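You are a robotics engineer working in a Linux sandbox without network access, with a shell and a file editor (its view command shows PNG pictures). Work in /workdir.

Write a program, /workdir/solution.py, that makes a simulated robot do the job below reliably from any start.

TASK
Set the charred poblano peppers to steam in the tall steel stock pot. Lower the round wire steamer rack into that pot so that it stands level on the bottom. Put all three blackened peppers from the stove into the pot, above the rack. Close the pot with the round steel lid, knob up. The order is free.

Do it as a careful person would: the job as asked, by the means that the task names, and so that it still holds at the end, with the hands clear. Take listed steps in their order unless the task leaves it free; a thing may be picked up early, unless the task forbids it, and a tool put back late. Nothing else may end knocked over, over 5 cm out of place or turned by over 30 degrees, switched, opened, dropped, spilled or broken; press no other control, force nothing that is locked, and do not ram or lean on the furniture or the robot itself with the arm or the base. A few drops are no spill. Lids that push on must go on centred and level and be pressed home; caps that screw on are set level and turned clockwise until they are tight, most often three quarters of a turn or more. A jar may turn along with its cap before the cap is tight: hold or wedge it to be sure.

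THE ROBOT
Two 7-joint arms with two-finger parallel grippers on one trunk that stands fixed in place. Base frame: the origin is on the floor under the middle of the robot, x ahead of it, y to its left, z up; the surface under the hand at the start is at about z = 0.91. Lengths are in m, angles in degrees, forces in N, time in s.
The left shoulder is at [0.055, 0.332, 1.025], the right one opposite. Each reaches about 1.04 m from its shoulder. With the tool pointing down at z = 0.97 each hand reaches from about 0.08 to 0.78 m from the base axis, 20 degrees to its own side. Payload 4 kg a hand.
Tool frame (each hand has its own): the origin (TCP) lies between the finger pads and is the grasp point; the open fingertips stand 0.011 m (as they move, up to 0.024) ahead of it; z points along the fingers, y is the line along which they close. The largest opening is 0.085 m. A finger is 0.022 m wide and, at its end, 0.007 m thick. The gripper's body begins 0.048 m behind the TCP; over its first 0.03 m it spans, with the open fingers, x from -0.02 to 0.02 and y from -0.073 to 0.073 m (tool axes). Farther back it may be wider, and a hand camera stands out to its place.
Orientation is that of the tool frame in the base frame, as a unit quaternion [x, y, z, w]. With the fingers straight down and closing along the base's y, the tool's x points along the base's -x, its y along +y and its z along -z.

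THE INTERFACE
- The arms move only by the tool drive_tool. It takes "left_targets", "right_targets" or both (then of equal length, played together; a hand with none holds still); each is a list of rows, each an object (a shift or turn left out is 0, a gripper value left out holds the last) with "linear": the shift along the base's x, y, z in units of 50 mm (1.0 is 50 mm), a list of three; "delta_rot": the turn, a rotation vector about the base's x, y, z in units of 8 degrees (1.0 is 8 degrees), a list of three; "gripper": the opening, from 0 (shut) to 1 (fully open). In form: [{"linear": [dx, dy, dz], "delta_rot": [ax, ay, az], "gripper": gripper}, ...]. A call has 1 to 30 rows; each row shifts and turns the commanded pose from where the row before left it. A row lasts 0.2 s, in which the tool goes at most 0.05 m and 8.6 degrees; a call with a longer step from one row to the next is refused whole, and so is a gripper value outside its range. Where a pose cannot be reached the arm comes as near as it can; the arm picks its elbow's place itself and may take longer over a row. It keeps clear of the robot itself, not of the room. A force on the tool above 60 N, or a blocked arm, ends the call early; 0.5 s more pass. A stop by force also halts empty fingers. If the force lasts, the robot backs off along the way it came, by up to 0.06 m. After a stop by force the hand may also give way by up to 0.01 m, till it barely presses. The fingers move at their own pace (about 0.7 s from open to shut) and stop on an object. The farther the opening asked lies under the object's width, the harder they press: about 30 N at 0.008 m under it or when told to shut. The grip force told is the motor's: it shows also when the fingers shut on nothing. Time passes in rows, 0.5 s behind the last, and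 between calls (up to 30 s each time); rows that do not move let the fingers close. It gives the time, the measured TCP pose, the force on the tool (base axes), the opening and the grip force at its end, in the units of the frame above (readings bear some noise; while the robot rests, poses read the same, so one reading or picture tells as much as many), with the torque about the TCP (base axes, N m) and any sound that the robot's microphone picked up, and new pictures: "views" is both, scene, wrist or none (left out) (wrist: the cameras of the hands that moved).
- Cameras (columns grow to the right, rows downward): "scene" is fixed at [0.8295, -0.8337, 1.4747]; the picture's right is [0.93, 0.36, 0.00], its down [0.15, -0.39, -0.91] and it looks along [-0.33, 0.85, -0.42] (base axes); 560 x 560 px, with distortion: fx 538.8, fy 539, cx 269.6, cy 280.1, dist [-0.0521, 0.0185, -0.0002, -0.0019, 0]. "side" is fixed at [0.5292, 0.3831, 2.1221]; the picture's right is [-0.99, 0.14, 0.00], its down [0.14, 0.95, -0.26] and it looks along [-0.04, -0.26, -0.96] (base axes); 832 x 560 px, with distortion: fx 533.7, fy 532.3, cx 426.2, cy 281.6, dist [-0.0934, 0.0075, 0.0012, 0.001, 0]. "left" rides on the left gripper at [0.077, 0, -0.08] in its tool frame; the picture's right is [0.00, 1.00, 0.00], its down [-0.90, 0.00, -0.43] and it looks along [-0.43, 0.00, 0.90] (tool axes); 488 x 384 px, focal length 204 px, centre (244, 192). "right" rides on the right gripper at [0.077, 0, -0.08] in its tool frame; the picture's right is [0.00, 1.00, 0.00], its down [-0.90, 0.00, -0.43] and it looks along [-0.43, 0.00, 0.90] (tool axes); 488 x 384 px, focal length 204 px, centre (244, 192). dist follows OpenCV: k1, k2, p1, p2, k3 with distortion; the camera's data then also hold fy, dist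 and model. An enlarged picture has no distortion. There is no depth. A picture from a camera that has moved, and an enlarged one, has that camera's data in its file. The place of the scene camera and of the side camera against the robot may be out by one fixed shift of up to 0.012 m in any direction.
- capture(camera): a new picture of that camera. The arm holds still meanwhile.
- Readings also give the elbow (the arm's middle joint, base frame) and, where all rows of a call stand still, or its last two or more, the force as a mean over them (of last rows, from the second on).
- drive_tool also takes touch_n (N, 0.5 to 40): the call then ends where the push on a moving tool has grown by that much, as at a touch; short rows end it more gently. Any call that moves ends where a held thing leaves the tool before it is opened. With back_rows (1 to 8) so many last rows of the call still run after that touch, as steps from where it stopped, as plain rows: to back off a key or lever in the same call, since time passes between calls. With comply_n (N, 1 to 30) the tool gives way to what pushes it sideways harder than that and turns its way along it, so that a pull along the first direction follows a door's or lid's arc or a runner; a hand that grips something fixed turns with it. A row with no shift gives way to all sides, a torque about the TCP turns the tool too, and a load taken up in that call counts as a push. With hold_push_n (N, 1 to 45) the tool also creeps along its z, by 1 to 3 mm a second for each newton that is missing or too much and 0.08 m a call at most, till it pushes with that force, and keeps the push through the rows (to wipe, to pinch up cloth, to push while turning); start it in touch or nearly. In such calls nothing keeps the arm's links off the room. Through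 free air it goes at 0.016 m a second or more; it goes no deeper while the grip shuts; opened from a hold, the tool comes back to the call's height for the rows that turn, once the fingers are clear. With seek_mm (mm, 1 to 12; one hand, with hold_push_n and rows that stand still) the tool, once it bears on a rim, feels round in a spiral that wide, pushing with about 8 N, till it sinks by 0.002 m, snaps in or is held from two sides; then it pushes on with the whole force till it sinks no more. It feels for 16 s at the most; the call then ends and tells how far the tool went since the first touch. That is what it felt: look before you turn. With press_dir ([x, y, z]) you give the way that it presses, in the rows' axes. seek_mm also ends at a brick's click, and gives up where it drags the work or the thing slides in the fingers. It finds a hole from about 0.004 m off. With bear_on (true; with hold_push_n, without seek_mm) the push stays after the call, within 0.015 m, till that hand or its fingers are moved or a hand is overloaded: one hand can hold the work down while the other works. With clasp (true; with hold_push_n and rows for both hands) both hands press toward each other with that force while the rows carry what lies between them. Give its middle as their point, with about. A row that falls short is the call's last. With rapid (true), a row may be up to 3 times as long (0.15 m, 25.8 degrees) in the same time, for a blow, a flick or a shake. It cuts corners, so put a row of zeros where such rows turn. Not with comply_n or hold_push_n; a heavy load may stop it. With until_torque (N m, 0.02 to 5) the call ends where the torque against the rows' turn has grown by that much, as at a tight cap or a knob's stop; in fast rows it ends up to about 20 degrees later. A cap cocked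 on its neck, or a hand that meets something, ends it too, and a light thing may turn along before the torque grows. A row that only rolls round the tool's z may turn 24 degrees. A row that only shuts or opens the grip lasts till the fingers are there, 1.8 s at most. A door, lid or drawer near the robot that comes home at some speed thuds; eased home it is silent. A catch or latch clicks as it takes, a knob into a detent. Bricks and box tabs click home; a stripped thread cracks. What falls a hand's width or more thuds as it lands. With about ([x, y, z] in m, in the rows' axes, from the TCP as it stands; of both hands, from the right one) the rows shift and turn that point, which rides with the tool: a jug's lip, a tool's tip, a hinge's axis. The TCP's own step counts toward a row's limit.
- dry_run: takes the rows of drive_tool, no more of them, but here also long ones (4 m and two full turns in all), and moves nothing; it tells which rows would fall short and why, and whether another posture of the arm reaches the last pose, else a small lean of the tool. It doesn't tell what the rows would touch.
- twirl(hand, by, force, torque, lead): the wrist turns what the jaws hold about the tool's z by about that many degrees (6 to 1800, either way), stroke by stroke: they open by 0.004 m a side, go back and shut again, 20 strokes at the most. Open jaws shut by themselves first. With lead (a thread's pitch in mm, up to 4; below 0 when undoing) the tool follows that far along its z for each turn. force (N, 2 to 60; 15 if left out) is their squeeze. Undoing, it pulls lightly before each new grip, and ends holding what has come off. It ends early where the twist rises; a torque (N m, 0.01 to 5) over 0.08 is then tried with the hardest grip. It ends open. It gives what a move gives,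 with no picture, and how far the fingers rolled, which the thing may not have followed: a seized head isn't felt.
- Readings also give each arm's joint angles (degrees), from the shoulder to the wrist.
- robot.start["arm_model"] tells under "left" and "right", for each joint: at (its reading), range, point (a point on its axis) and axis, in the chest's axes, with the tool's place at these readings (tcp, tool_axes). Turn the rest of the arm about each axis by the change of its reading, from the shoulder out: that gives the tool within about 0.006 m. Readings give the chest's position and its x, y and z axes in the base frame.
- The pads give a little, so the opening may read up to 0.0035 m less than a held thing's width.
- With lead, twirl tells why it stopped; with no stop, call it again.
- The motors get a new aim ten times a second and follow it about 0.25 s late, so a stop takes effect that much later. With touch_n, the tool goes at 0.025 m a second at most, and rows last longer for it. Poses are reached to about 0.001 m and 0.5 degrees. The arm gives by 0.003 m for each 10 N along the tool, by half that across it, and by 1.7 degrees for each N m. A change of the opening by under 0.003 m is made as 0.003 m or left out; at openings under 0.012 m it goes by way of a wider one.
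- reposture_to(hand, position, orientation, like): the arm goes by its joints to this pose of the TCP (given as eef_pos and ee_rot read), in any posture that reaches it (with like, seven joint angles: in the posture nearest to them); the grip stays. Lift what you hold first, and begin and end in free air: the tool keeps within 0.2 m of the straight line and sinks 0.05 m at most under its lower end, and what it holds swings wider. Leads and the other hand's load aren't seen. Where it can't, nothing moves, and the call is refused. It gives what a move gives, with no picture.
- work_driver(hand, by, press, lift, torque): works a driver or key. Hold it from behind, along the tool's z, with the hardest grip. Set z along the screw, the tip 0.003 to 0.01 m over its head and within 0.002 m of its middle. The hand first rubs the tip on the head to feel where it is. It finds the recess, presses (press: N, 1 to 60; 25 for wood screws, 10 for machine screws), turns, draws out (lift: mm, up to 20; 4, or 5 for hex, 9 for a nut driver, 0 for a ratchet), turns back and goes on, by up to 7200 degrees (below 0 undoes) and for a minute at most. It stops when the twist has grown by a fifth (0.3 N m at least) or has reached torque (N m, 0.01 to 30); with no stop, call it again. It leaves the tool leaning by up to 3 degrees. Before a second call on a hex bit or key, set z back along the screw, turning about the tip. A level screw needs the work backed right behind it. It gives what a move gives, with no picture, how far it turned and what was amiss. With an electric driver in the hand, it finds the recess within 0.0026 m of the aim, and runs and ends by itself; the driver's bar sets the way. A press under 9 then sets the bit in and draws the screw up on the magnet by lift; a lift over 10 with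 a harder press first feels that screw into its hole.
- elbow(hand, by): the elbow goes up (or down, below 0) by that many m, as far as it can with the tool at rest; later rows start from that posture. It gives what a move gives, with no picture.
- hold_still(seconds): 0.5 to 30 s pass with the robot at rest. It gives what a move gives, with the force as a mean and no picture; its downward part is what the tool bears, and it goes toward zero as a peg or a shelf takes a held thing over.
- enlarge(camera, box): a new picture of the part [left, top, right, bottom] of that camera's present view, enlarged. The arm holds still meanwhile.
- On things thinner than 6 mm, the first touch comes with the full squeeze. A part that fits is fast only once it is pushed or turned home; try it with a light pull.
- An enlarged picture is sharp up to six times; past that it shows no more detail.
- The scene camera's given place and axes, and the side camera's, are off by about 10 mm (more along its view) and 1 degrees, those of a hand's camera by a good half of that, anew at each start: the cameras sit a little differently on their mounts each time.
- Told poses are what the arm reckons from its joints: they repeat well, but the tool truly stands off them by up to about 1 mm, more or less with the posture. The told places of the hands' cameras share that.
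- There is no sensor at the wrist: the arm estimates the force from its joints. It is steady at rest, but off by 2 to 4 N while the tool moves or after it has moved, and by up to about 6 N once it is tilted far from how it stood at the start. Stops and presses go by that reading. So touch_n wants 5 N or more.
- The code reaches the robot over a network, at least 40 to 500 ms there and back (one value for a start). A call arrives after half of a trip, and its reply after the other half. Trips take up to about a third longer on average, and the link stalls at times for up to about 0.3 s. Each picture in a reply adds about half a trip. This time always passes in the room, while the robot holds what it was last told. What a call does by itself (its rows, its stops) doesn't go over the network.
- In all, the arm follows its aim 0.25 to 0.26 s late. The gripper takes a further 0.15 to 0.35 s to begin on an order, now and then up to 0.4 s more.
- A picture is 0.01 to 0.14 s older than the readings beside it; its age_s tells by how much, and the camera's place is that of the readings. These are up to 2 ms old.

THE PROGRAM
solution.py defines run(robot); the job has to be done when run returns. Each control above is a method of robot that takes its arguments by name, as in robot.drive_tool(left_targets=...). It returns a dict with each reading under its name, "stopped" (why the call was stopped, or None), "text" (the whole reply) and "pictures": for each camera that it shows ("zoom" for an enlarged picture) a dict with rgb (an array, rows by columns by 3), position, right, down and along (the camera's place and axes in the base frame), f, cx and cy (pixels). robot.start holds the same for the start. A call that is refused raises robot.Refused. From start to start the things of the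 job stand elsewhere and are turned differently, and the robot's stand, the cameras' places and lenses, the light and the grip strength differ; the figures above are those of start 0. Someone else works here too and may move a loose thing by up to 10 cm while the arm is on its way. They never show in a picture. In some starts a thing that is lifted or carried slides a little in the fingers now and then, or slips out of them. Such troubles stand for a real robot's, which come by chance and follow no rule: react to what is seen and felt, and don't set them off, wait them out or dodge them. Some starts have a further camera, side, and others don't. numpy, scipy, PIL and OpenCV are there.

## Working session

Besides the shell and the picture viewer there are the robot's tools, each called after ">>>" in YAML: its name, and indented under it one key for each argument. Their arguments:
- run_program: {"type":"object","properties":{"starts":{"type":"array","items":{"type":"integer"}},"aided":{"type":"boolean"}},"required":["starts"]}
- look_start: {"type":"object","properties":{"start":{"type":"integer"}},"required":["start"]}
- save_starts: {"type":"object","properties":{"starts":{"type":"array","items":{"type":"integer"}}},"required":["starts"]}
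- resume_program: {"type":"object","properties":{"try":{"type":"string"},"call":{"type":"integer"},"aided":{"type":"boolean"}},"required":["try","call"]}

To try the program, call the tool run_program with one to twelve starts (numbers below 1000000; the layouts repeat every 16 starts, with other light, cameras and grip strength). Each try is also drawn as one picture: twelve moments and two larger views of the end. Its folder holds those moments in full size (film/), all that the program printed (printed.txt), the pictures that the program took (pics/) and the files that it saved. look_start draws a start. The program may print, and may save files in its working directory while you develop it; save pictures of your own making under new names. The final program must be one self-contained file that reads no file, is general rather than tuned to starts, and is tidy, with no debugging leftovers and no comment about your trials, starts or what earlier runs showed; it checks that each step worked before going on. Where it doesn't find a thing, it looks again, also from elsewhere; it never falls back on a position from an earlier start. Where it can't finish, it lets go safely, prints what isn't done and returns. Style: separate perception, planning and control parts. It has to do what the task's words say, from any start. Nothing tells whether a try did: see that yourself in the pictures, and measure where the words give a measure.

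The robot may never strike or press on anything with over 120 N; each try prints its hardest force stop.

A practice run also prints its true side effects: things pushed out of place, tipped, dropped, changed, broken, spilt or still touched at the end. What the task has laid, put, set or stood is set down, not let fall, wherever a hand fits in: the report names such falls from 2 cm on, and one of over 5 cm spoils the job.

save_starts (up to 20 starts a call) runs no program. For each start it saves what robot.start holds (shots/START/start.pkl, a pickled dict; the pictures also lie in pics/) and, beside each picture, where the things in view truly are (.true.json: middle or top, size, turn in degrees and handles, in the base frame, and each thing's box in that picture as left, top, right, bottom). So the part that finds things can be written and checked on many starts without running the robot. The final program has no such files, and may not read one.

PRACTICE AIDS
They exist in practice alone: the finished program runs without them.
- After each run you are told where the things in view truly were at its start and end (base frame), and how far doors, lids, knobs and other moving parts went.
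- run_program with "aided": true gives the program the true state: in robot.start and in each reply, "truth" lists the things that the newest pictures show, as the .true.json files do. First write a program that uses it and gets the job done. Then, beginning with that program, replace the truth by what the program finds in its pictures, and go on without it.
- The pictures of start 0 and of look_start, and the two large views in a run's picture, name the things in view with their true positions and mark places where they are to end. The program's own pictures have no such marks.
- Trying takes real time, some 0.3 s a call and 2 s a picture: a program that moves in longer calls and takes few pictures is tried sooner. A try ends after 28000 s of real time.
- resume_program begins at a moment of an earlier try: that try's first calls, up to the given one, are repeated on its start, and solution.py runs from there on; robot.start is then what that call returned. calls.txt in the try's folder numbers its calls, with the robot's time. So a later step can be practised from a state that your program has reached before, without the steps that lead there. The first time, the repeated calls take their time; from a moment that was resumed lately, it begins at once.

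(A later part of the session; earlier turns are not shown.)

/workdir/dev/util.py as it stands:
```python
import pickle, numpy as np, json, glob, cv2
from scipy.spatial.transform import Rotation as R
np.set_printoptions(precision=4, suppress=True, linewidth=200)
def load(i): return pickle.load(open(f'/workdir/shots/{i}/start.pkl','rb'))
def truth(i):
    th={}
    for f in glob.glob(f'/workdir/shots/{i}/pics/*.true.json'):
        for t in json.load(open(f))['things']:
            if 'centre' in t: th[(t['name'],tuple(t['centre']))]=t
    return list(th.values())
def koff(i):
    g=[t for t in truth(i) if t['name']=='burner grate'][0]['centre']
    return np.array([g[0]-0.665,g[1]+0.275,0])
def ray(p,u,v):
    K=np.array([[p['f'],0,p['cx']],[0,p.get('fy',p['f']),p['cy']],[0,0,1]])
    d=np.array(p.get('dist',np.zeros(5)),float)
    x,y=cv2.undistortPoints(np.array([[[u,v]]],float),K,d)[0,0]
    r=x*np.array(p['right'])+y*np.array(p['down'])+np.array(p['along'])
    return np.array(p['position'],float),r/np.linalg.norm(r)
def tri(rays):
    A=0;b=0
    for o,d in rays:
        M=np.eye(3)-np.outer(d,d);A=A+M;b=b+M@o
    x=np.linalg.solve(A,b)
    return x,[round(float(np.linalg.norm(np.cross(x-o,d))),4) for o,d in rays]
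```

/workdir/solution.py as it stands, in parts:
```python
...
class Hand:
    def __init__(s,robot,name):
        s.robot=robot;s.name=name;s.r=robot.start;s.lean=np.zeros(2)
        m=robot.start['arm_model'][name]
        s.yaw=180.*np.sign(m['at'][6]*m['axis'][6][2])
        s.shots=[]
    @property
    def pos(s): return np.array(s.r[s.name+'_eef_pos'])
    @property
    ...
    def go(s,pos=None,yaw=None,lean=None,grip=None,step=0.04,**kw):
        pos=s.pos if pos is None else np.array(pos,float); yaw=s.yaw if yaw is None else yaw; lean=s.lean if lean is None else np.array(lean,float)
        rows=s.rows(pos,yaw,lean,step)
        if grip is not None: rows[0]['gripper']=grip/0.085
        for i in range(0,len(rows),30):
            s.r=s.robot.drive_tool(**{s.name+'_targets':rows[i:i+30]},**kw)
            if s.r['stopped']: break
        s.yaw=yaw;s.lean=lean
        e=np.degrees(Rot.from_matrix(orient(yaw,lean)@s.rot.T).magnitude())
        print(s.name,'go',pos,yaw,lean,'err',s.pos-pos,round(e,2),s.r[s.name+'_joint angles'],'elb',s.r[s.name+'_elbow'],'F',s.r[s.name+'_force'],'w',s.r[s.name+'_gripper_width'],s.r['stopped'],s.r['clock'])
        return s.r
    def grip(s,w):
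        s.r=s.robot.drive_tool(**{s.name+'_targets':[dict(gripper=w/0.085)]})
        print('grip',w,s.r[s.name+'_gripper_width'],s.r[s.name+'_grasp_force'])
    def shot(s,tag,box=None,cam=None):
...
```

>>> run_program:
  starts: [0]
  aided: true

```text
start 0: the program ran to its end; ended at 37 s after 34 calls; force stops 0; side effects: none; picture: runs/002_start0/film.png
truly, at the start (base frame, m): steamer rack middle [0.73, 0.27, 0.931], turned -90.0 degrees; tamale pot top [0.5, 0.07, 0.917], turned 0.0 degrees; charred poblano pepper middle [0.551, -0.247, 0.968], turned 70.0 degrees; tamale pot middle [0.5, 0.07, 1.008], turned 0.0 degrees; charred poblano pepper middle [0.613, -0.215, 0.964], turned 73.0 degrees; charred poblano pepper middle [0.585, -0.334, 0.972], turned -144.0 degrees; tamale pot lid middle [0.449, 0.434, 0.942], turned 178.0 degrees; burner cap middle [0.55, -0.275, 0.93], turned -90.0 degrees; left rear burner knob middle [0.314, -0.255, 0.832], turned to 128.0 degrees (shut 0.0, open 170.0); oven dial middle [0.314, -0.45, 0.832], turned to 0.0 degrees (shut 0.0, open 270.0); burner grate middle [0.665, -0.275, 0.93], turned -90.0 degrees; left front burner knob middle [0.314, -0.145, 0.832], turned to 128.0 degrees (shut 0.0, open 170.0); burner cap middle [0.55, -0.625, 0.93], turned -90.0 degrees; top drawer middle [0.528, 0.165, 0.78], slid to 0.0 (shut 0.0, open 0.475); spoon rest middle [0.703, -0.458, 0.924], turned -1.0 degrees; right rear burner knob middle [0.314, -0.645, 0.832], turned to 128.0 degrees (shut 0.0, open 170.0)
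truly, at the end (base frame, m): steamer rack middle [0.73, 0.27, 0.931], turned -90.0 degrees; tamale pot top [0.5, 0.07, 0.917], turned 0.0 degrees; charred poblano pepper middle [0.551, -0.247, 0.968], turned 70.0 degrees; tamale pot middle [0.5, 0.07, 1.008], turned 0.0 degrees; charred poblano pepper middle [0.613, -0.215, 0.964], turned 73.0 degrees; charred poblano pepper middle [0.585, -0.334, 0.972], turned -144.0 degrees; tamale pot lid middle [0.541, 0.396, 0.942], turned 176.0 degrees; burner cap middle [0.55, -0.275, 0.93], turned -90.0 degrees; burner grate middle [0.665, -0.275, 0.93], turned -90.0 degrees; burner cap middle [0.78, -0.275, 0.93], turned -90.0 degrees; spoon rest middle [0.703, -0.458, 0.924], turned -1.0 degrees; burner cap middle [0.55, -0.625, 0.93], turned -90.0 degrees; left rear burner knob middle [0.314, -0.255, 0.832], turned to 128.0 degrees (shut 0.0, open 170.0); burner grate middle [0.665, -0.625, 0.93], turned -90.0 degrees; left front burner knob middle [0.314, -0.145, 0.832], turned to 128.0 degrees (shut 0.0, open 170.0); burner cap middle [0.78, -0.625, 0.93], turned -90.0 degrees
truly, parts that move: left rear burner knob turns from 0 (shut) to 170 (open) degrees: 128 at the start, 128 to 128 on the way, 128 at the end; oven dial turns from 0 (shut) to 270 (open) degrees: 0 at the start, 0 to 0 on the way, 0 at the end; left front burner knob turns from 0 (shut) to 170 (open) degrees: 128 at the start, 128 to 128 on the way, 128 at the end; top drawer slides from 0 (shut) to 475 (open) mm: 0 at the start, 0 to 0 on the way, 0 at the end; right rear burner knob turns from 0 (shut) to 170 (open) degrees: 128 at the start, 128 to 128 on the way, 128 at the end; dial turns from 0 (shut) to 355 (open) degrees: 0 at the start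, 0 to 0 on the way, 0 at the end
centre': [0.92, 0.32, 0.929], 'size': [0.062, 0.062, 0.034], 'yaw': -82.0, 'tilt': 0, 'foot_top_z': [0.912, 0.946]}, {'name': 'burner cap', 'centre': [0.55, -0.275, 0.93], 'size': [0.075, 0.075, 0.007], 'yaw': -90.0, 'tilt': 0, 'foot_top_z': [0.926, 0.934]}, {'name': 'left rear burner knob', 'centre': [0.314, -0.255, 0.832], 'handles': [[0.304, -0.255, 0.832]], 'moves': 'turns', 'axis': [-1.0, 0.0, 0.0], 'pivot': [0.327, -0.255, 0.832], 'now': 128.0, 'shut_open': [0.0, 170.0]}, {'name': 'top drawer', 'centre': [0.528, 0.165, 0.78], 'handles': [[0.28, 0.165, 0.797]], 'moves': 'slides', 'axis': [-1.0, 0.0, 0.0], 'now': 0.0, 'shut_open': [0.0, 0.475]}, {'name': 'oven dial', 'centre': [0.314, -0.45, 0.832], 'handles': [[0.304, -0.45, 0.832]], 'moves': 'turns', 'axis': [-1.0, 0.0, 0.0], 'pivot': [0.327, -0.45, 0.832], 'now': 0.0, 'shut_open': [0.0, 270.0]}, {'name': 'masa harina bowl', 'centre': [0.95, 0.065, 0.946], 'size': [0.14, 0.138, 0.068], 'yaw': -90.0, 'tilt': 0, 'foot_top_z': [0.912, 0.98]}, {'name': 'burner grate', 'centre': [0.665, -0.275, 0.93], 'size': [0.231, 0.471, 0.04], 'yaw': -90.0, 'tilt': 0, 'foot_top_z': [0.91, 0.95]}, {'name': 'left front burner knob', 'centre': [0.314, -0.145, 0.832], 'handles': [[0.304, -0.145, 0.832]], 'moves': 'turns', 'axis': [-1.0, 0.0, 0.0], 'pivot': [0.327, -0.145, 0.832], 'now': 128.0, 'shut_open': [0.0, 170.0]}], 'pictures': {}}
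left go [0.5  0.43 1.05] 0 [0. 0.] err [-0.0003  0.0003  0.0012] 0.43 [-9.7, 19.5, 5.1, 81.7, -2.0, 78.6, 14.9] elb [0.198, 0.359, 1.4212] F [0.9, -0.8, -0.3] w 0.085 None 23.4
left go [0.374 0.4   1.15 ] 0 [0. 0.] err [ 0.0004 -0.0007 -0.0005] 0.34 [-8.2, 1.0, 4.3, 86.5, 0.2, 92.6, 12.6] elb [0.0671, 0.337, 1.4449] F [1.8, -1.0, 0.9] w 0.085 None 25.6
right go [ 0.45 -0.3   1.15] 0 [0. 0.] err [-0.0009  0.0014 -0.0004] 0.53 [143.4, -13.9, 129.0, 76.8, 10.6, 94.6, -12.5] elb [0.1471, -0.375, 1.4338] F [0.4, 1.3, -1.2] w 0.085 None 31.5
right go [ 0.55 -0.28  1.1 ] 0 [25.  0.] err [-0.001  -0.0001  0.0012] 0.39 [142.2, -9.0, 130.1, 95.4, 14.0, 54.4, -16.1] elb [0.1177, -0.3551, 1.441] F [-0.2, 0.3, -2.1] w 0.085 None 33.4
right go [ 0.55 -0.25  1.1 ] 0 [25.  0.] err [ 0.0009 -0.0002 -0.0009] 0.32 [146.5, -10.6, 128.7, 94.7, 18.1, 55.1, -22.7] elb [0.1291, -0.357, 1.4389] F [0.4, 0.3, -2.9] w 0.085 None 34.8
right go [ 0.55 -0.31  1.1 ] 0 [25.  0.] err [0.0001 0.0004 0.0007] 0.23 [137.4, -8.9, 130.4, 95.4, 11.0, 54.3, -9.4] elb [0.1148, -0.359, 1.441] F [-0.8, -0.1, -1.1] w 0.085 None 36.1
```

```bash
cd /workdir; ls runs/002_start0 runs/002_start0/pics | head -70; cut -c1-420 runs/002_start0/printed.txt; head -5 runs/002_start0/calls.txt | cut -c1-300
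```

```text
runs/002_start0:
calls.txt
film
film.png
pics
printed.txt
shots.pkl
solution.py

runs/002_start0/pics:
000_left.json
000_left.png
000_right.json
000_right.png
000_scene.json
000_scene.png
000_side.json
000_side.png
002_left.json
002_left.png
003_zoom.json
003_zoom.png
004_zoom.json
004_zoom.png
005_zoom.json
005_zoom.png
008_left.json
008_left.png
009_zoom.json
009_zoom.png
011_left.json
011_left.png
012_zoom.json
012_zoom.png
015_left.json
015_left.png
016_zoom.json
016_zoom.png
021_left.json
021_left.png
022_zoom.json
022_zoom.png
026_left.json
026_left.png
027_zoom.json
027_zoom.png
032_right.json
032_right.png
034_right.json
034_right.png
035_zoom.json
035_zoom.png
037_zoom.json
037_zoom.png
039_zoom.json
039_zoom.png
-180.0 180.0
left go [0.4   0.335 1.22 ] -90.0 [0. 0.] err [ 0.     -0.0006 -0.0008] 0.11 [-51.5, 13.3, -68.6, 67.7, 12.8, 107.0, 77.3] elb [0.1091, 0.407, 1.436] F [-0.5, 0.0, -1.3] w 0.085 None 3.2
taken
dict_keys(['stopped', 'text', 'taken', 'truth', 'pictures'])
1.00 times; it has an f, cx and cy of its own
{'position': array([0.4002, 0.2578, 1.2996]), 'right': array([-1.    ,  0.0024,  0.0007]), 'down': array([0.0024, 0.9033, 0.4291]), 'along': array([ 0.0003,  0.4291, -0.9033]), 'f': 203.9, 'cx': 244.0, 'cy': 192.0, 'age_s': 0.028, 'rgb': (384, 488, 3)}
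1.92 times; it has an f, cx and cy of its own
{'position': array([0.4002, 0.2578, 1.2996]), 'right': array([-1.    ,  0.0027,  0.0004]), 'down': array([0.0026, 0.9032, 0.4293]), 'along': array([ 0.0007,  0.4293, -0.9032]), 'f': 391.5, 'cx': 244.0, 'cy': 192.0, 'age_s': 0.022, 'rgb': (384, 488, 3)}
left go [0.45  0.335 1.22 ] 0 [0. 0.] err [-0.0005 -0.0003  0.0004] 0.26 [-30.0, 17.0, -46.0, 59.0, 12.8, 108.8, -10.6] elb [0.1587, 0.3961, 1.428] F [-0.6, 0.4, -1.0] w 0.085 None 7.5
left go [0.5  0.07 1.25] 0 [0. 0.] err [-0.0154  0.0733 -0.009 ] 0.66 [23.8, 25.9, -0.1, 36.3, 0.5, 117.4, -23.5] elb [0.23, 0.2608, 1.4031] F [0.3, 0.6, -0.8] w 0.085 None 11.0
left go [0.5  0.07 1.22] -30 [ 20. -12.] err [ 0.0005 -0.0008 -0.0002] 0.28 [24.6, 11.6, -7.4, 66.1, 1.5, 79.1, -1.3] elb [0.1391, 0.2999, 1.4369] F [0.5, 1.2, -0.1] w 0.085 None 14.0
left go [0.55 0.3  1.2 ] 0 [0. 0.] err [ 0.0003  0.0007 -0.0006] 0.11 [5.0, 27.9, 4.2, 41.1, -2.2, 111.0, -2.0] elb [0.2569, 0.3181, 1.3959] F [-1.3, -1.7, -0.8] w 0.085 None 16.8
left go [0.6  0.3  1.06] 0 [25.  0.] err [-0.0001 -0.0005  0.0009] 0.17 [6.7, 15.0, 3.4, 91.6, 0.8, 48.6, -4.1] elb [0.1689, 0.323, 1.4311] F [0.9, 0.4, -0.4] w 0.085 None 18.6
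left go [0.68 0.27 1.04] 0 [25.  0.] err [-0.0004 -0.0002 -0.0012] 0.23 [9.3, 26.7, 3.7, 78.3, 1.5, 50.4, -7.1] elb [0.2481, 0.305, 1.4011] F [0.7, 0.3, -0.4] w 0.085 None 20.1
left hand would fall short: row 5, 6 (row 5: joint 4 at its end (1 is at the shoulder); short by 0.037 m and 4.0 degrees; no clear posture reaches the last pose from here; it does with the tool turned by [0.0, -30.0, 0.0] degrees about the base axes)
{'stopped': None, 'text': 'every row is in reach', 'every row is in reach': '', 'truth': [{'name': 'steamer rack', 'centre': [0.73, 0.27, 0.931], 'size': [0.208, 0.208, 0.038], 'yaw': -90.0, 'tilt': 0, 'foot_top_z': [0.912, 0.95]}, {'name': 'tamale pot', 'top': [0.5, 0.07, 0.917], 'size': [0.17, 0.17], 'yaw': 0.0}, {'name': 'charred poblano pepper', 'centre': [0.551, -0.247, 0.968], 'size': [0.118, 0.045, 0.037], 'ya
left go [0.5  0.43 1.05] 0 [0. 0.] err [-0.0003  0.0003  0.0012] 0.43 [-9.7, 19.5, 5.1, 81.7, -2.0, 78.6, 14.9] elb [0.198, 0.359, 1.4212] F [0.9, -0.8, -0.3] w 0.085 None 23.4
left go [0.374 0.4   1.15 ] 0 [0. 0.] err [ 0.0004 -0.0007 -0.0005] 0.34 [-8.2, 1.0, 4.3, 86.5, 0.2, 92.6, 12.6] elb [0.0671, 0.337, 1.4449] F [1.8, -1.0, 0.9] w 0.085 None 25.6
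right go [ 0.45 -0.3   1.15] 0 [0. 0.] err [-0.0009  0.0014 -0.0004] 0.53 [143.4, -13.9, 129.0, 76.8, 10.6, 94.6, -12.5] elb [0.1471, -0.375, 1.4338] F [0.4, 1.3, -1.2] w 0.085 None 31.5
right go [ 0.55 -0.28  1.1 ] 0 [25.  0.] err [-0.001  -0.0001  0.0012] 0.39 [142.2, -9.0, 130.1, 95.4, 14.0, 54.4, -16.1] elb [0.1177, -0.3551, 1.441] F [-0.2, 0.3, -2.1] w 0.085 None 33.4
right go [ 0.55 -0.25  1.1 ] 0 [25.  0.] err [ 0.0009 -0.0002 -0.0009] 0.32 [146.5, -10.6, 128.7, 94.7, 18.1, 55.1, -22.7] elb [0.1291, -0.357, 1.4389] F [0.4, 0.3, -2.9] w 0.085 None 34.8
right go [ 0.55 -0.31  1.1 ] 0 [25.  0.] err [0.0001 0.0004 0.0007] 0.23 [137.4, -8.9, 130.4, 95.4, 11.0, 54.3, -9.4] elb [0.1148, -0.359, 1.441] F [-0.8, -0.1, -1.1] w 0.085 None 36.1
1 3.2 s drive_tool
2 3.4 s capture
3 3.7 s enlarge
4 3.9 s enlarge
5 4.2 s enlarge
```

```bash
cd /workdir; cat >> dev/util.py <<'E'
from PIL import Image, ImageDraw
def mont(ims,cols,out='/tmp/a.png',scale=1.0,labels=None):
    ims=[Image.open(i).convert('RGB') if isinstance(i,str) else (Image.fromarray(i) if isinstance(i,np.ndarray) else i) for i in ims]
    if scale!=1: ims=[i.resize((int(i.width*scale),int(i.height*scale)),Image.LANCZOS) for i in ims]
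    w=max(i.width for i in ims);h=max(i.height for i in ims)
    M=Image.new('RGB',(w*cols,h*((len(ims)+cols-1)//cols)))
    for k,im in enumerate(ims):
        M.paste(im,((k%cols)*w,(k//cols)*h))
        if labels: ImageDraw.Draw(M).text(((k%cols)*w+3,(k//cols)*h+3),str(labels[k]),fill=(255,255,0))
    M.save(out)
E
python3 - <<'E'
import sys; sys.path.insert(0,'dev')
from util import *
P='runs/002_start0/pics/'
mont([P+n+'.png' for n in ['005_zoom','009_zoom','012_zoom']],3,'/tmp/a.png')
mont([P+n+'.png' for n in ['011_left','015_left','016_zoom','021_left','022_zoom','026_left','027_zoom','032_right','034_right','035_zoom','037_zoom','039_zoom']],3,'/tmp/b.png',1.2)
E
```

```text
(no output)
```

View /tmp/a.png

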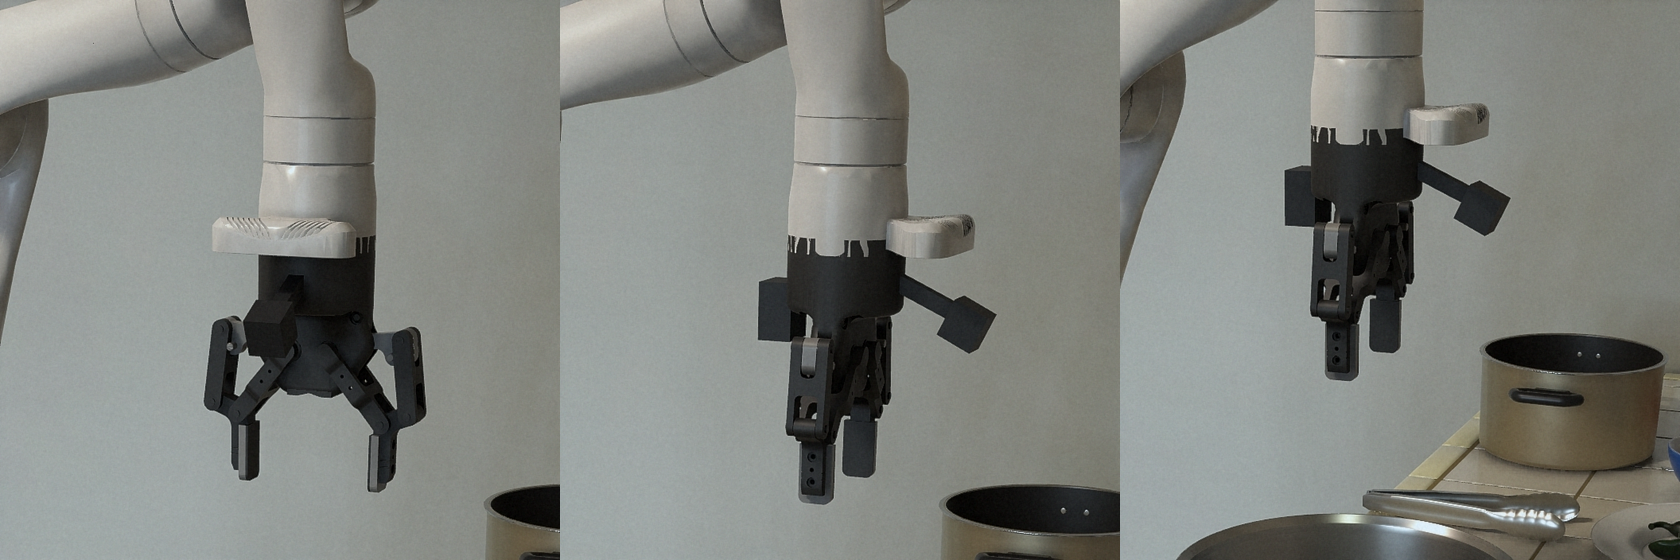

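View /tmp/b.png

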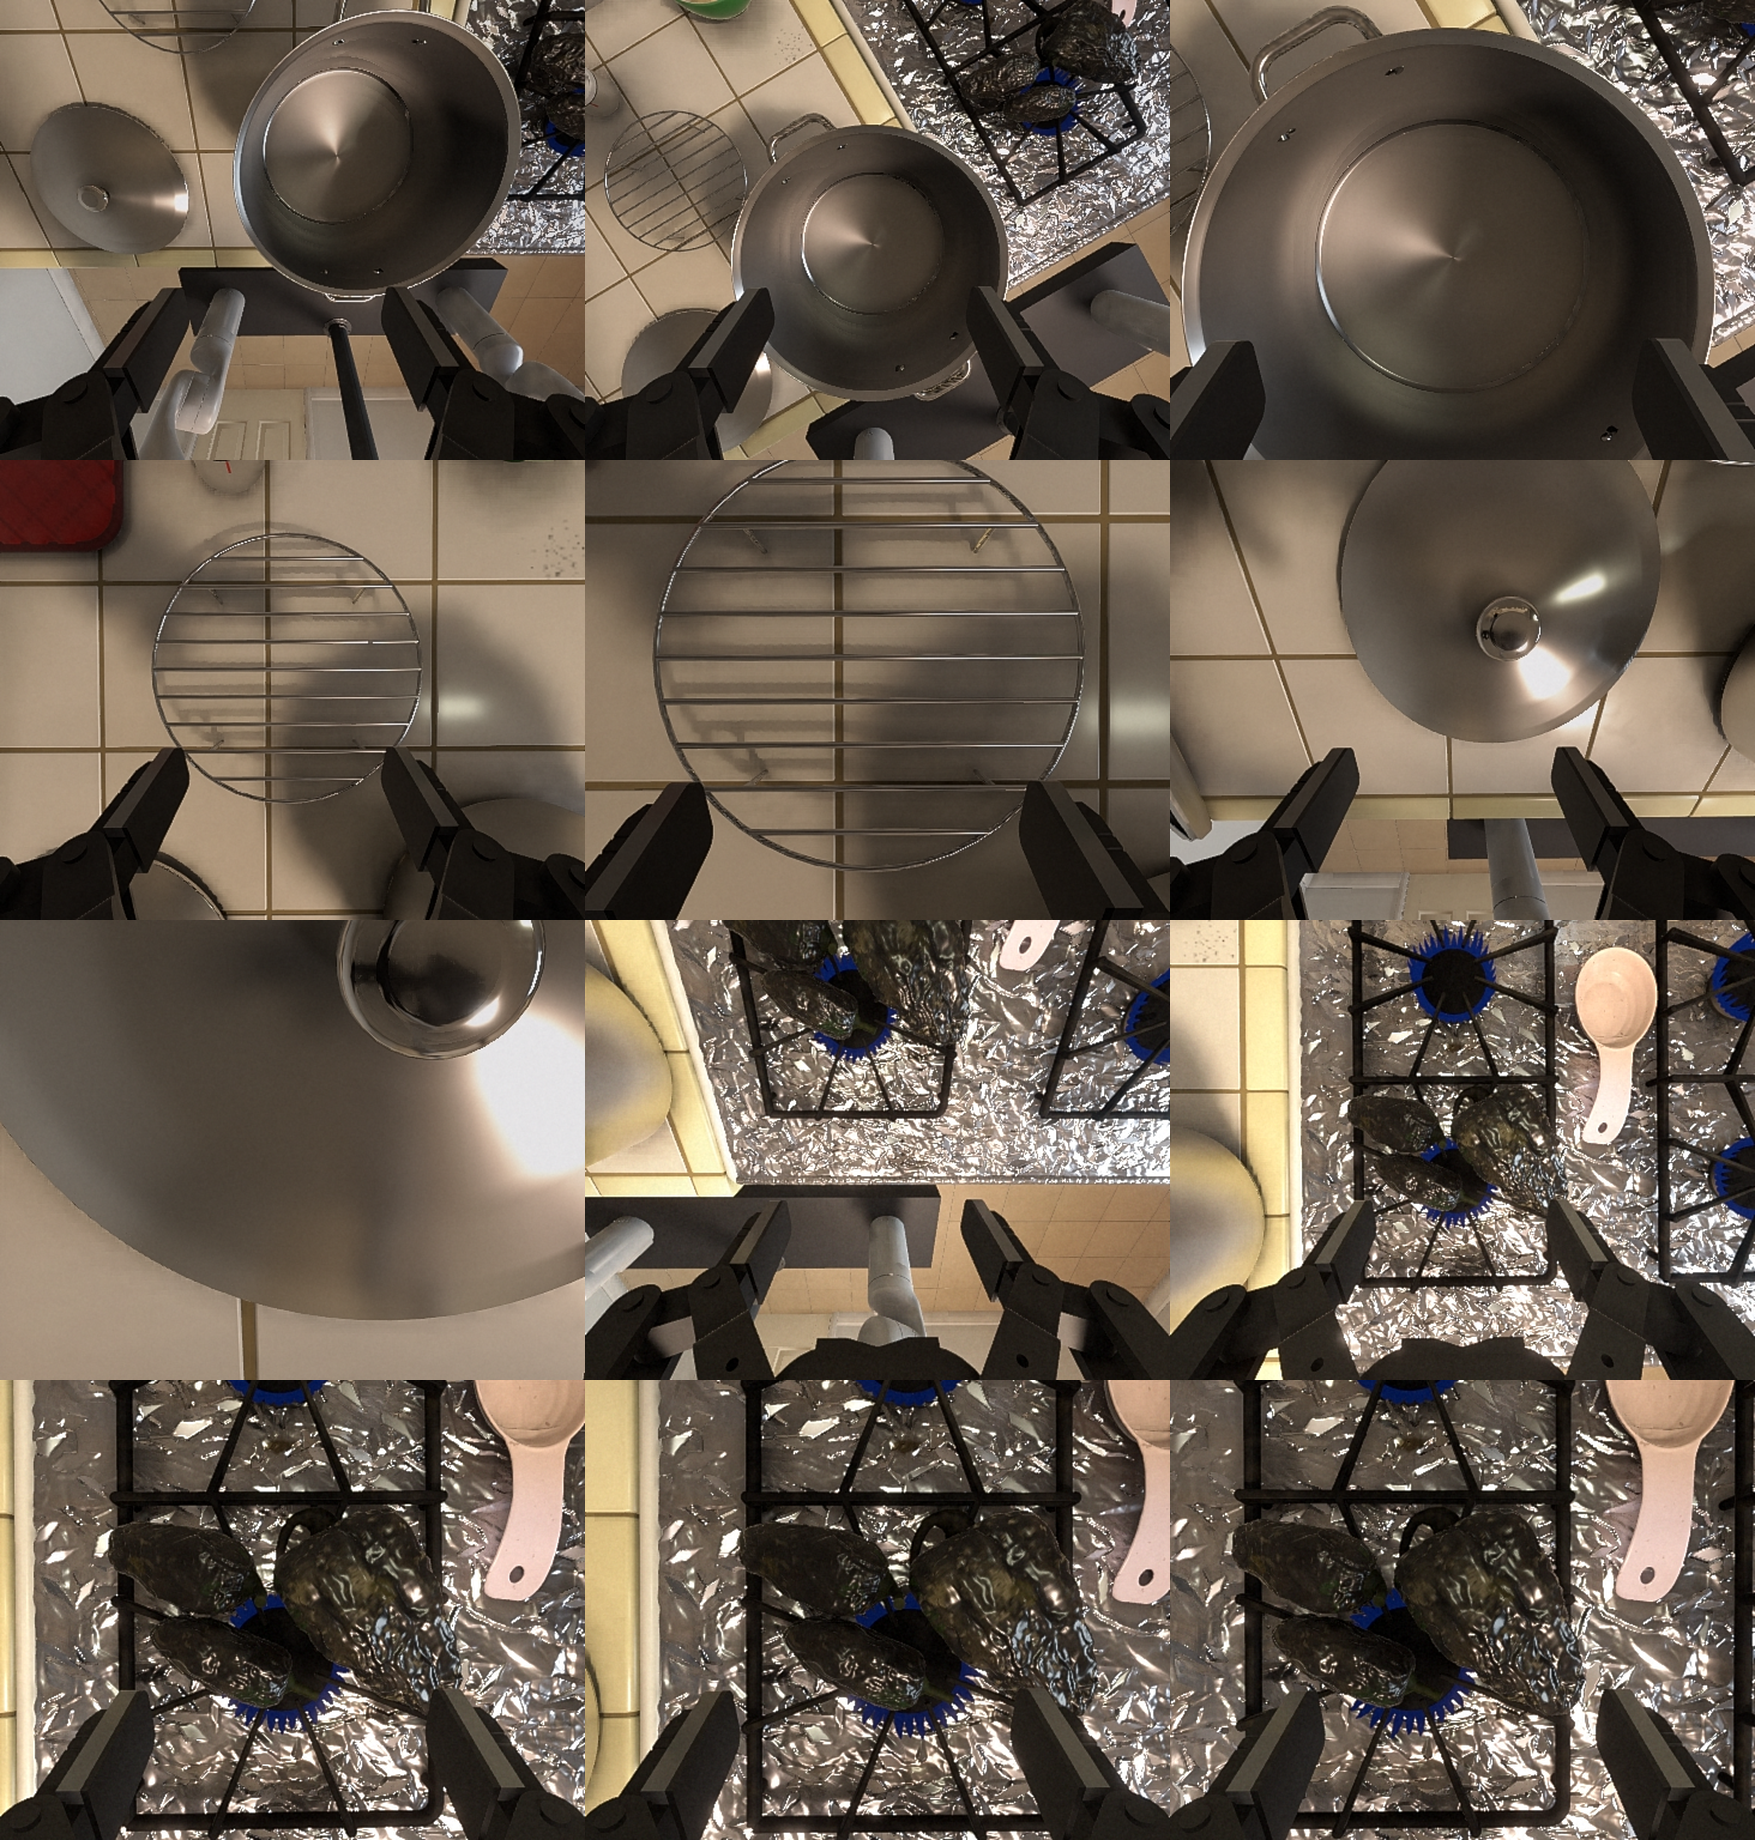

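```bash
cd /workdir; cat > dev/t1.py <<'E'
import sys; sys.path.insert(0,'dev')
from util import *
S=pickle.load(open('runs/002_start0/shots.pkl','rb'))
for s in S:
    p=s['pic']
    lid=[t['centre'] for t in s['truth'] if t['name']=='tamale pot lid']
    if s['cam']!='scene':
        C=np.array([p['right'],p['down'],p['along']]).T
        print(s['tag'],s['pos'],s['rot'].T@(p['position']-s['pos']),s['rot'].T@p['along'],lid)
V=[s['pic'] for s in S if s['tag']=='pz']
x0,y0,res,n=0.46,-0.43,0.001,300
def warp(img,p,z):
    C=np.array([p['right'],p['down'],p['along']]);K=np.array([[p['f'],0,p['cx']-.5],[0,p['f'],p['cy']-.5],[0,0,1]])
    H=K@C@np.array([[0,res,x0-p['position'][0]],[res,0,y0-p['position'][1]],[0,0,z-p['position'][2]]])
    return cv2.warpPerspective(img,H,(n,n),flags=cv2.INTER_LINEAR|cv2.WARP_INVERSE_MAP)
F=[]
for p in V:
    g=np.log(p['rgb'].astype(np.float32).mean(2)+8)
    d=cv2.GaussianBlur(g,(0,0),0.9)-cv2.GaussianBlur(g,(0,0),3)
    F.append(d/np.sqrt(cv2.GaussianBlur(d*d,(0,0),3)+1e-4))
zs=np.arange(0.895,1.02,0.002);vol=[]
for z in zs:
    W=np.array([warp(f,p,z) for f,p in zip(F,V)])
    num=cv2.GaussianBlur(W.sum(0)**2-(W**2).sum(0),(0,0),3);den=cv2.GaussianBlur((W**2).sum(0),(0,0),3)*(len(W)-1)+1e-3
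    vol.append(num/den)
vol=np.array(vol);h=zs[vol.argmax(0)];c=vol.max(0)
hm=cv2.applyColorMap(np.clip((h-0.895)/0.125*255,0,255).astype(np.uint8),cv2.COLORMAP_TURBO)[...,::-1]
mont([(255*(warp(V[0]['rgb'],V[0],0.97)/255)**0.6).astype(np.uint8),hm.copy(),np.clip(c*255,0,255).astype(np.uint8)],3,scale=2)
# hand geometry from the scene enlargements
for s in S:
    if s['cam']=='scene':
        p=s['pic']; print(s['pos'])
hs=[s for s in S if s['cam']=='scene']
def tool_xz(s,u,v,y=0):
    o,d=ray(s['pic'],u,v);o=s['rot'].T@(o-s['pos']);d=s['rot'].T@d
    return o+d*(y-o[1])/d[1]
s=hs[1]
tip=(tool_xz(s,817-560,504,0.046)+tool_xz(s,860-560,478,-0.046))/2
print('tip',tip); off=tip-np.array([0,0,0.011])
for nm,u,v,y in [('cube out',997,316,0),('cube low',973,353,0.014),('cube top',962,296,-0.014),('white out',974,228,-0.03),('white near',942,258,0.045),('white top',942,216,0.045),('block low',759,340,0.02),('block top',759,282,0.02),('bodyL',788,270,0),('bodyR',906,270,0)]:
    print(nm,tool_xz(s,u-560,v,y)-off)
E
python3 dev/t1.py
```

```text
a [0.4    0.3344 1.2192] [ 0.0767 -0.0003 -0.0803] [-0.4302 -0.001   0.9028] [[0.449, 0.434, 0.942]]
az [0.4    0.3344 1.2192] [ 0.0767 -0.0001 -0.0803] [-0.4304 -0.0016  0.9027] [[0.449, 0.434, 0.942]]
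az [0.4    0.3344 1.2192] [ 0.0767 -0.0001 -0.0803] [-0.4306 -0.002   0.9026] [[0.449, 0.434, 0.942]]
b [0.4495 0.3347 1.2204] [ 0.077  -0.0002 -0.0802] [-0.4293  0.0004  0.9032] [[0.449, 0.434, 0.942]]
pot [0.4846 0.1433 1.241 ] [ 0.0775 -0.0006 -0.0803] [-0.4294  0.0021  0.9032] [[0.449, 0.434, 0.942]]
pot [0.5005 0.0692 1.2198] [ 0.0773 -0.0008 -0.0807] [-0.4295  0.0006  0.9031] [[0.449, 0.434, 0.942]]
potz [0.5005 0.0692 1.2198] [ 0.0774 -0.0008 -0.0806] [-0.4295  0.001   0.9031] [[0.449, 0.434, 0.942]]
rack [0.6796 0.2698 1.0388] [ 0.0779 -0.0004 -0.0808] [-0.4293  0.0018  0.9032] [[0.449, 0.434, 0.942]]
rackz [0.6796 0.2698 1.0388] [ 0.078  -0.0006 -0.0811] [-0.4289  0.0019  0.9034] [[0.449, 0.434, 0.942]]
lid [0.4997 0.4303 1.0512] [ 0.0776 -0.0002 -0.0802] [-0.43   -0.0007  0.9027] [[0.541, 0.396, 0.942]]
lidz [0.4997 0.4303 1.0512] [ 0.0778 -0.     -0.0801] [-0.4304 -0.0011  0.9026] [[0.541, 0.396, 0.942]]
p [ 0.4491 -0.2986  1.1496] [ 0.0771  0.0006 -0.0806] [-0.427   0.0013  0.9042] [[0.541, 0.396, 0.942]]
p [ 0.549  -0.2801  1.1012] [ 0.0771  0.0005 -0.0797] [-0.4288  0.0013  0.9034] [[0.541, 0.396, 0.942]]
pz [ 0.549  -0.2801  1.1012] [ 0.077   0.0006 -0.0796] [-0.4286  0.0011  0.9035] [[0.541, 0.396, 0.942]]
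pz [ 0.5509 -0.2502  1.0991] [ 0.0767  0.     -0.0792] [-0.4303 -0.0005  0.9027] [[0.541, 0.396, 0.942]]
pz [ 0.5501 -0.3096  1.1007] [ 0.0771  0.0006 -0.0795] [-0.4309  0.0026  0.9023] [[0.541, 0.396, 0.942]]
[0.4    0.3344 1.2192]
[0.4495 0.3347 1.2204]
[0.4846 0.1433 1.241 ]
tip [0.0062 0.     0.0087]
cube out [ 0.099   0.     -0.1047]
cube low [ 0.0886  0.014  -0.0839]
cube top [ 0.0727 -0.014  -0.1139]
white out [ 0.074  -0.03   -0.1529]
white near [ 0.0741  0.045  -0.1418]
white top [ 0.0729  0.045  -0.1652]
block low [-0.0502  0.02   -0.0851]
block top [-0.0505  0.02   -0.1204]
bodyL [-0.0383  0.     -0.1263]
bodyR [ 0.0396  0.     -0.1294]
```

View /tmp/a.png

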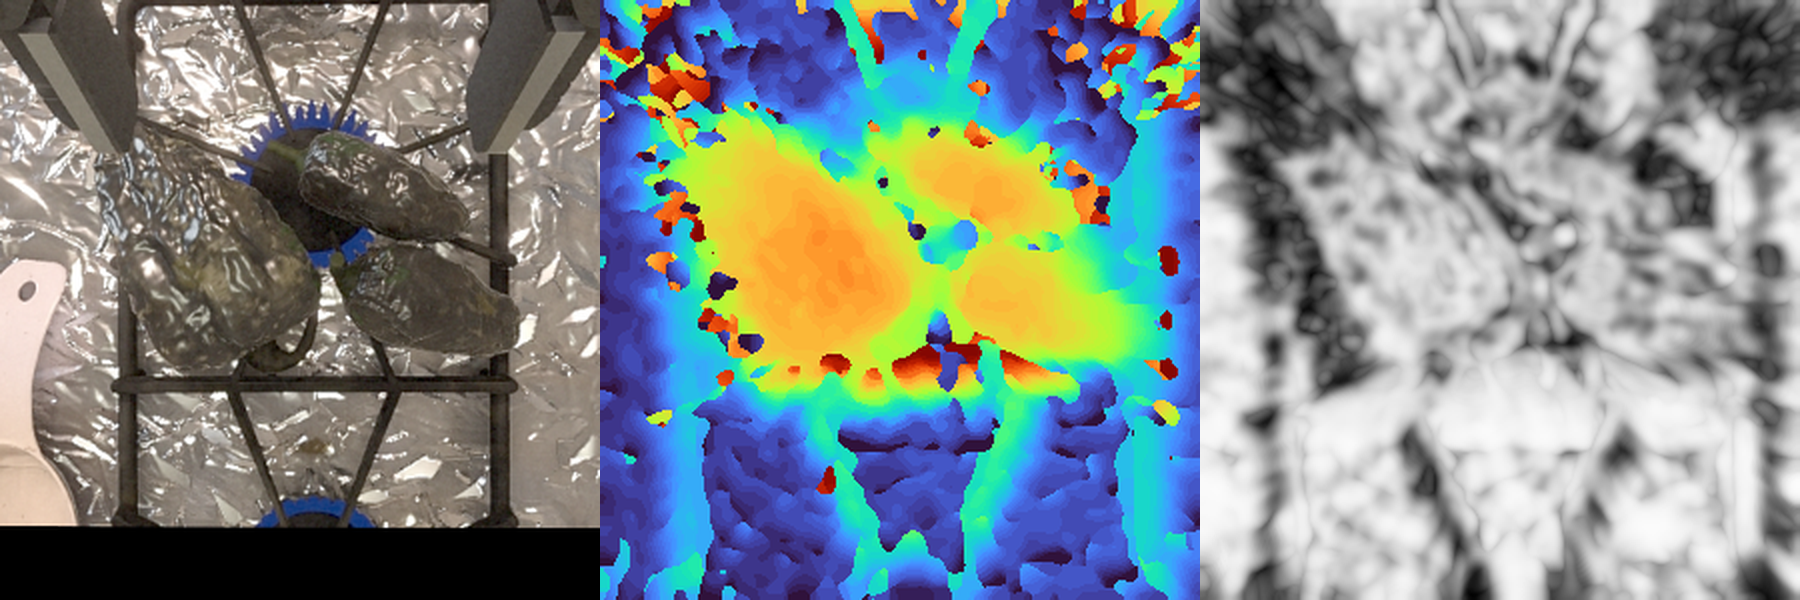

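```bash
cd /workdir; cat > dev/lib1.py <<'E'
import numpy as np, pickle, time
from scipy.spatial.transform import Rotation as Rot
np.set_printoptions(precision=4, suppress=True, linewidth=200)
FLIP=np.diag([1.,-1.,-1.])
def orient(yaw, lean=(0,0)):
    lx,ly=np.radians(lean)
    return Rot.from_rotvec([ly,-lx,0]).as_matrix()@Rot.from_euler('z',yaw,degrees=True).as_matrix()@FLIP
def heading(a): return np.array([np.cos(np.radians(a)),np.sin(np.radians(a))])
CAM=np.array([0.077,0,-0.08])
class Hand:
    def __init__(s,robot,name):
        s.robot=robot;s.name=name;s.r=robot.start;s.lean=np.zeros(2)
        m=robot.start['arm_model'][name]
        s.yaw=180.*np.sign(m['at'][6]*m['axis'][6][2])
        s.shots=[];s.sync(); s.truth={}
    def sync(s): s.cp=s.pos;s.cr=s.rot
    @property
    def pos(s): return np.array(s.r[s.name+'_eef_pos'])
    @property
    def rot(s): return Rot.from_quat(s.r[s.name+'_ee_rot']).as_matrix()
    def rows(s,pos,yaw,lean,step=0.04,turn=7.):
        n=int(max(1,np.ceil(np.linalg.norm(pos-s.cp)/step),np.ceil((abs(yaw-s.yaw)+np.linalg.norm(lean-s.lean))/turn)))
        Rp=s.cr;rows=[]
        for i in range(1,n+1):
            Rn=orient(s.yaw+(yaw-s.yaw)*i/n,s.lean+(lean-s.lean)*i/n)
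            rv=np.degrees(Rot.from_matrix(Rn@Rp.T).as_rotvec())
            rows.append(dict(linear=((pos-s.cp)/n/0.05).tolist(),delta_rot=(rv/8).tolist()));Rp=Rn
        return rows
    def show(s,what,pos):
        e=np.degrees(Rot.from_matrix(orient(s.yaw,s.lean)@s.rot.T).magnitude())
        print(s.name[0],what,pos,round(s.yaw,1),s.lean.round(1),'err',(s.pos-pos)*1000,round(e,2),np.round(s.r[s.name+'_joint angles']),'F',s.r[s.name+'_force'],'w',s.r[s.name+'_gripper_width'],s.r['stopped'],s.r['clock'],[l for l in s.r['text'].split('\n') if not l.startswith(('left_','right_','clock','chest'))])
    def go(s,pos=None,yaw=None,lean=None,grip=None,step=0.04,**kw):
        pos=s.cp if pos is None else np.array(pos,float); yaw=s.yaw if yaw is None else yaw; lean=s.lean if lean is None else np.array(lean,float)
        rows=s.rows(pos,yaw,lean,step)
        if grip is not None: rows[0]['gripper']=grip/0.085
        for i in range(0,len(rows),30):
            s.r=s.robot.drive_tool(**{s.name+'_targets':rows[i:i+30]},**kw)
            if s.r['stopped']: break
        s.yaw=yaw;s.lean=lean;s.cp=pos;s.cr=orient(yaw,lean)
        s.show('go',pos)
        if s.r['stopped'] or np.linalg.norm(s.pos-pos)>0.004: s.sync()
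        return s.r
    def repost(s,pos,yaw,lean,like):
        s.yaw=yaw;s.lean=np.array(lean,float)
        s.r=s.robot.reposture_to(hand=s.name,position=list(pos),orientation=Rot.from_matrix(orient(yaw,lean)).as_quat().tolist(),like=like)
        s.cp=np.array(pos);s.cr=orient(yaw,lean);s.show('repost',np.array(pos))
    def cam(s,c,yaw,lean=None):
        lean=25.4*heading(yaw) if lean is None else lean
        return s.go(np.array(c)-orient(yaw,lean)@CAM,yaw,lean)
    def grip(s,w):
        s.r=s.robot.drive_tool(**{s.name+'_targets':[dict(gripper=w/0.085)]})
        print('grip',w,s.r[s.name+'_gripper_width'],s.r[s.name+'_grasp_force'],s.r[s.name+'_force'])
    def shot(s,tag,box=None,cam=None):
        cam=cam or s.name
        r=s.robot.capture(camera=cam) if box is None else s.robot.enlarge(camera=cam,box=box)
        p=list(r['pictures'].values())[0]
        s.shots.append(dict(tag=tag,cam=cam,box=box,pic=p,pos=s.cp,rot=s.cr,truth=r.get('truth'),width=s.r[s.name+'_gripper_width']))
        return r
    def see(s,name,tag=None,k=None):
        r=s.shot(tag or name)
        t=[t for t in r['truth'] if t['name']==name and 'centre' in t]
        print('see',[(q['centre'],q['yaw'],q['tilt'],q['foot_top_z']) for q in t])
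        return t
E
cat dev/lib1.py > solution.py; cat >> solution.py <<'E'
def run(robot):
    L=Hand(robot,'left');Rr=Hand(robot,'right')
    try: job(robot,L,Rr)
    finally: pickle.dump(L.shots+Rr.shots,open('shots.pkl','wb'))
def job(robot,L,Rr):
    for H,sg in ((L,1),(Rr,-1)):
        H.go([0.37,sg*0.335,1.21],yaw=H.yaw/2)
        try: H.repost([0.42,sg*0.335,1.21],0,(15,0),[0,10,0,80,0,80,0])
        except robot.Refused as e: print('REFUSED',e); H.go([0.42,sg*0.335,1.21],0,(15,0))
    L.cam([0.55,0.25,1.3],0)
    L.shot('survey')
    t=L.see('steamer rack')[0]
    c=np.array(t['centre'][:2]); yaw=(t['yaw']+90)%180-90
    print('rack yaw',t['yaw'])
    yaw=-90
    L.go([0.6,0.27,1.06],yaw,(10,0))
    L.go([*c,1.0],yaw,(8,0),grip=0.052)
    t=L.see('steamer rack')[0];c=np.array(t['centre'][:2])
    L.go([*c,0.975],yaw,(8,0))
    L.shot('rackhover')
    L.go([*c,0.953],touch_n=6)
    L.shot('rackin')
    L.grip(0.0)
    L.shot('rackgrip')
    L.go([*c,1.0]); L.see('steamer rack')
    L.go([0.62,0.29,1.06])
    L.go([0.55,0.29,1.18]); L.see('steamer rack'); L.shot('scene',None,'scene')
    p=np.array(L.see('tamale pot')[0]['centre'][:2])
    L.go([*p,1.18],-90); L.see('steamer rack'); L.see('tamale pot')
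    L.go([*p,1.0],touch_n=6); L.see('steamer rack')
    L.go([*p,0.94],touch_n=6); L.see('steamer rack')
    L.grip(0.052); L.see('steamer rack')
    L.go([*p,1.18]); L.see('steamer rack');L.see('tamale pot')
    L.go([0.4,0.4,1.2],0,(10,0),grip=0.085)
E
```

```text
(no output)
```

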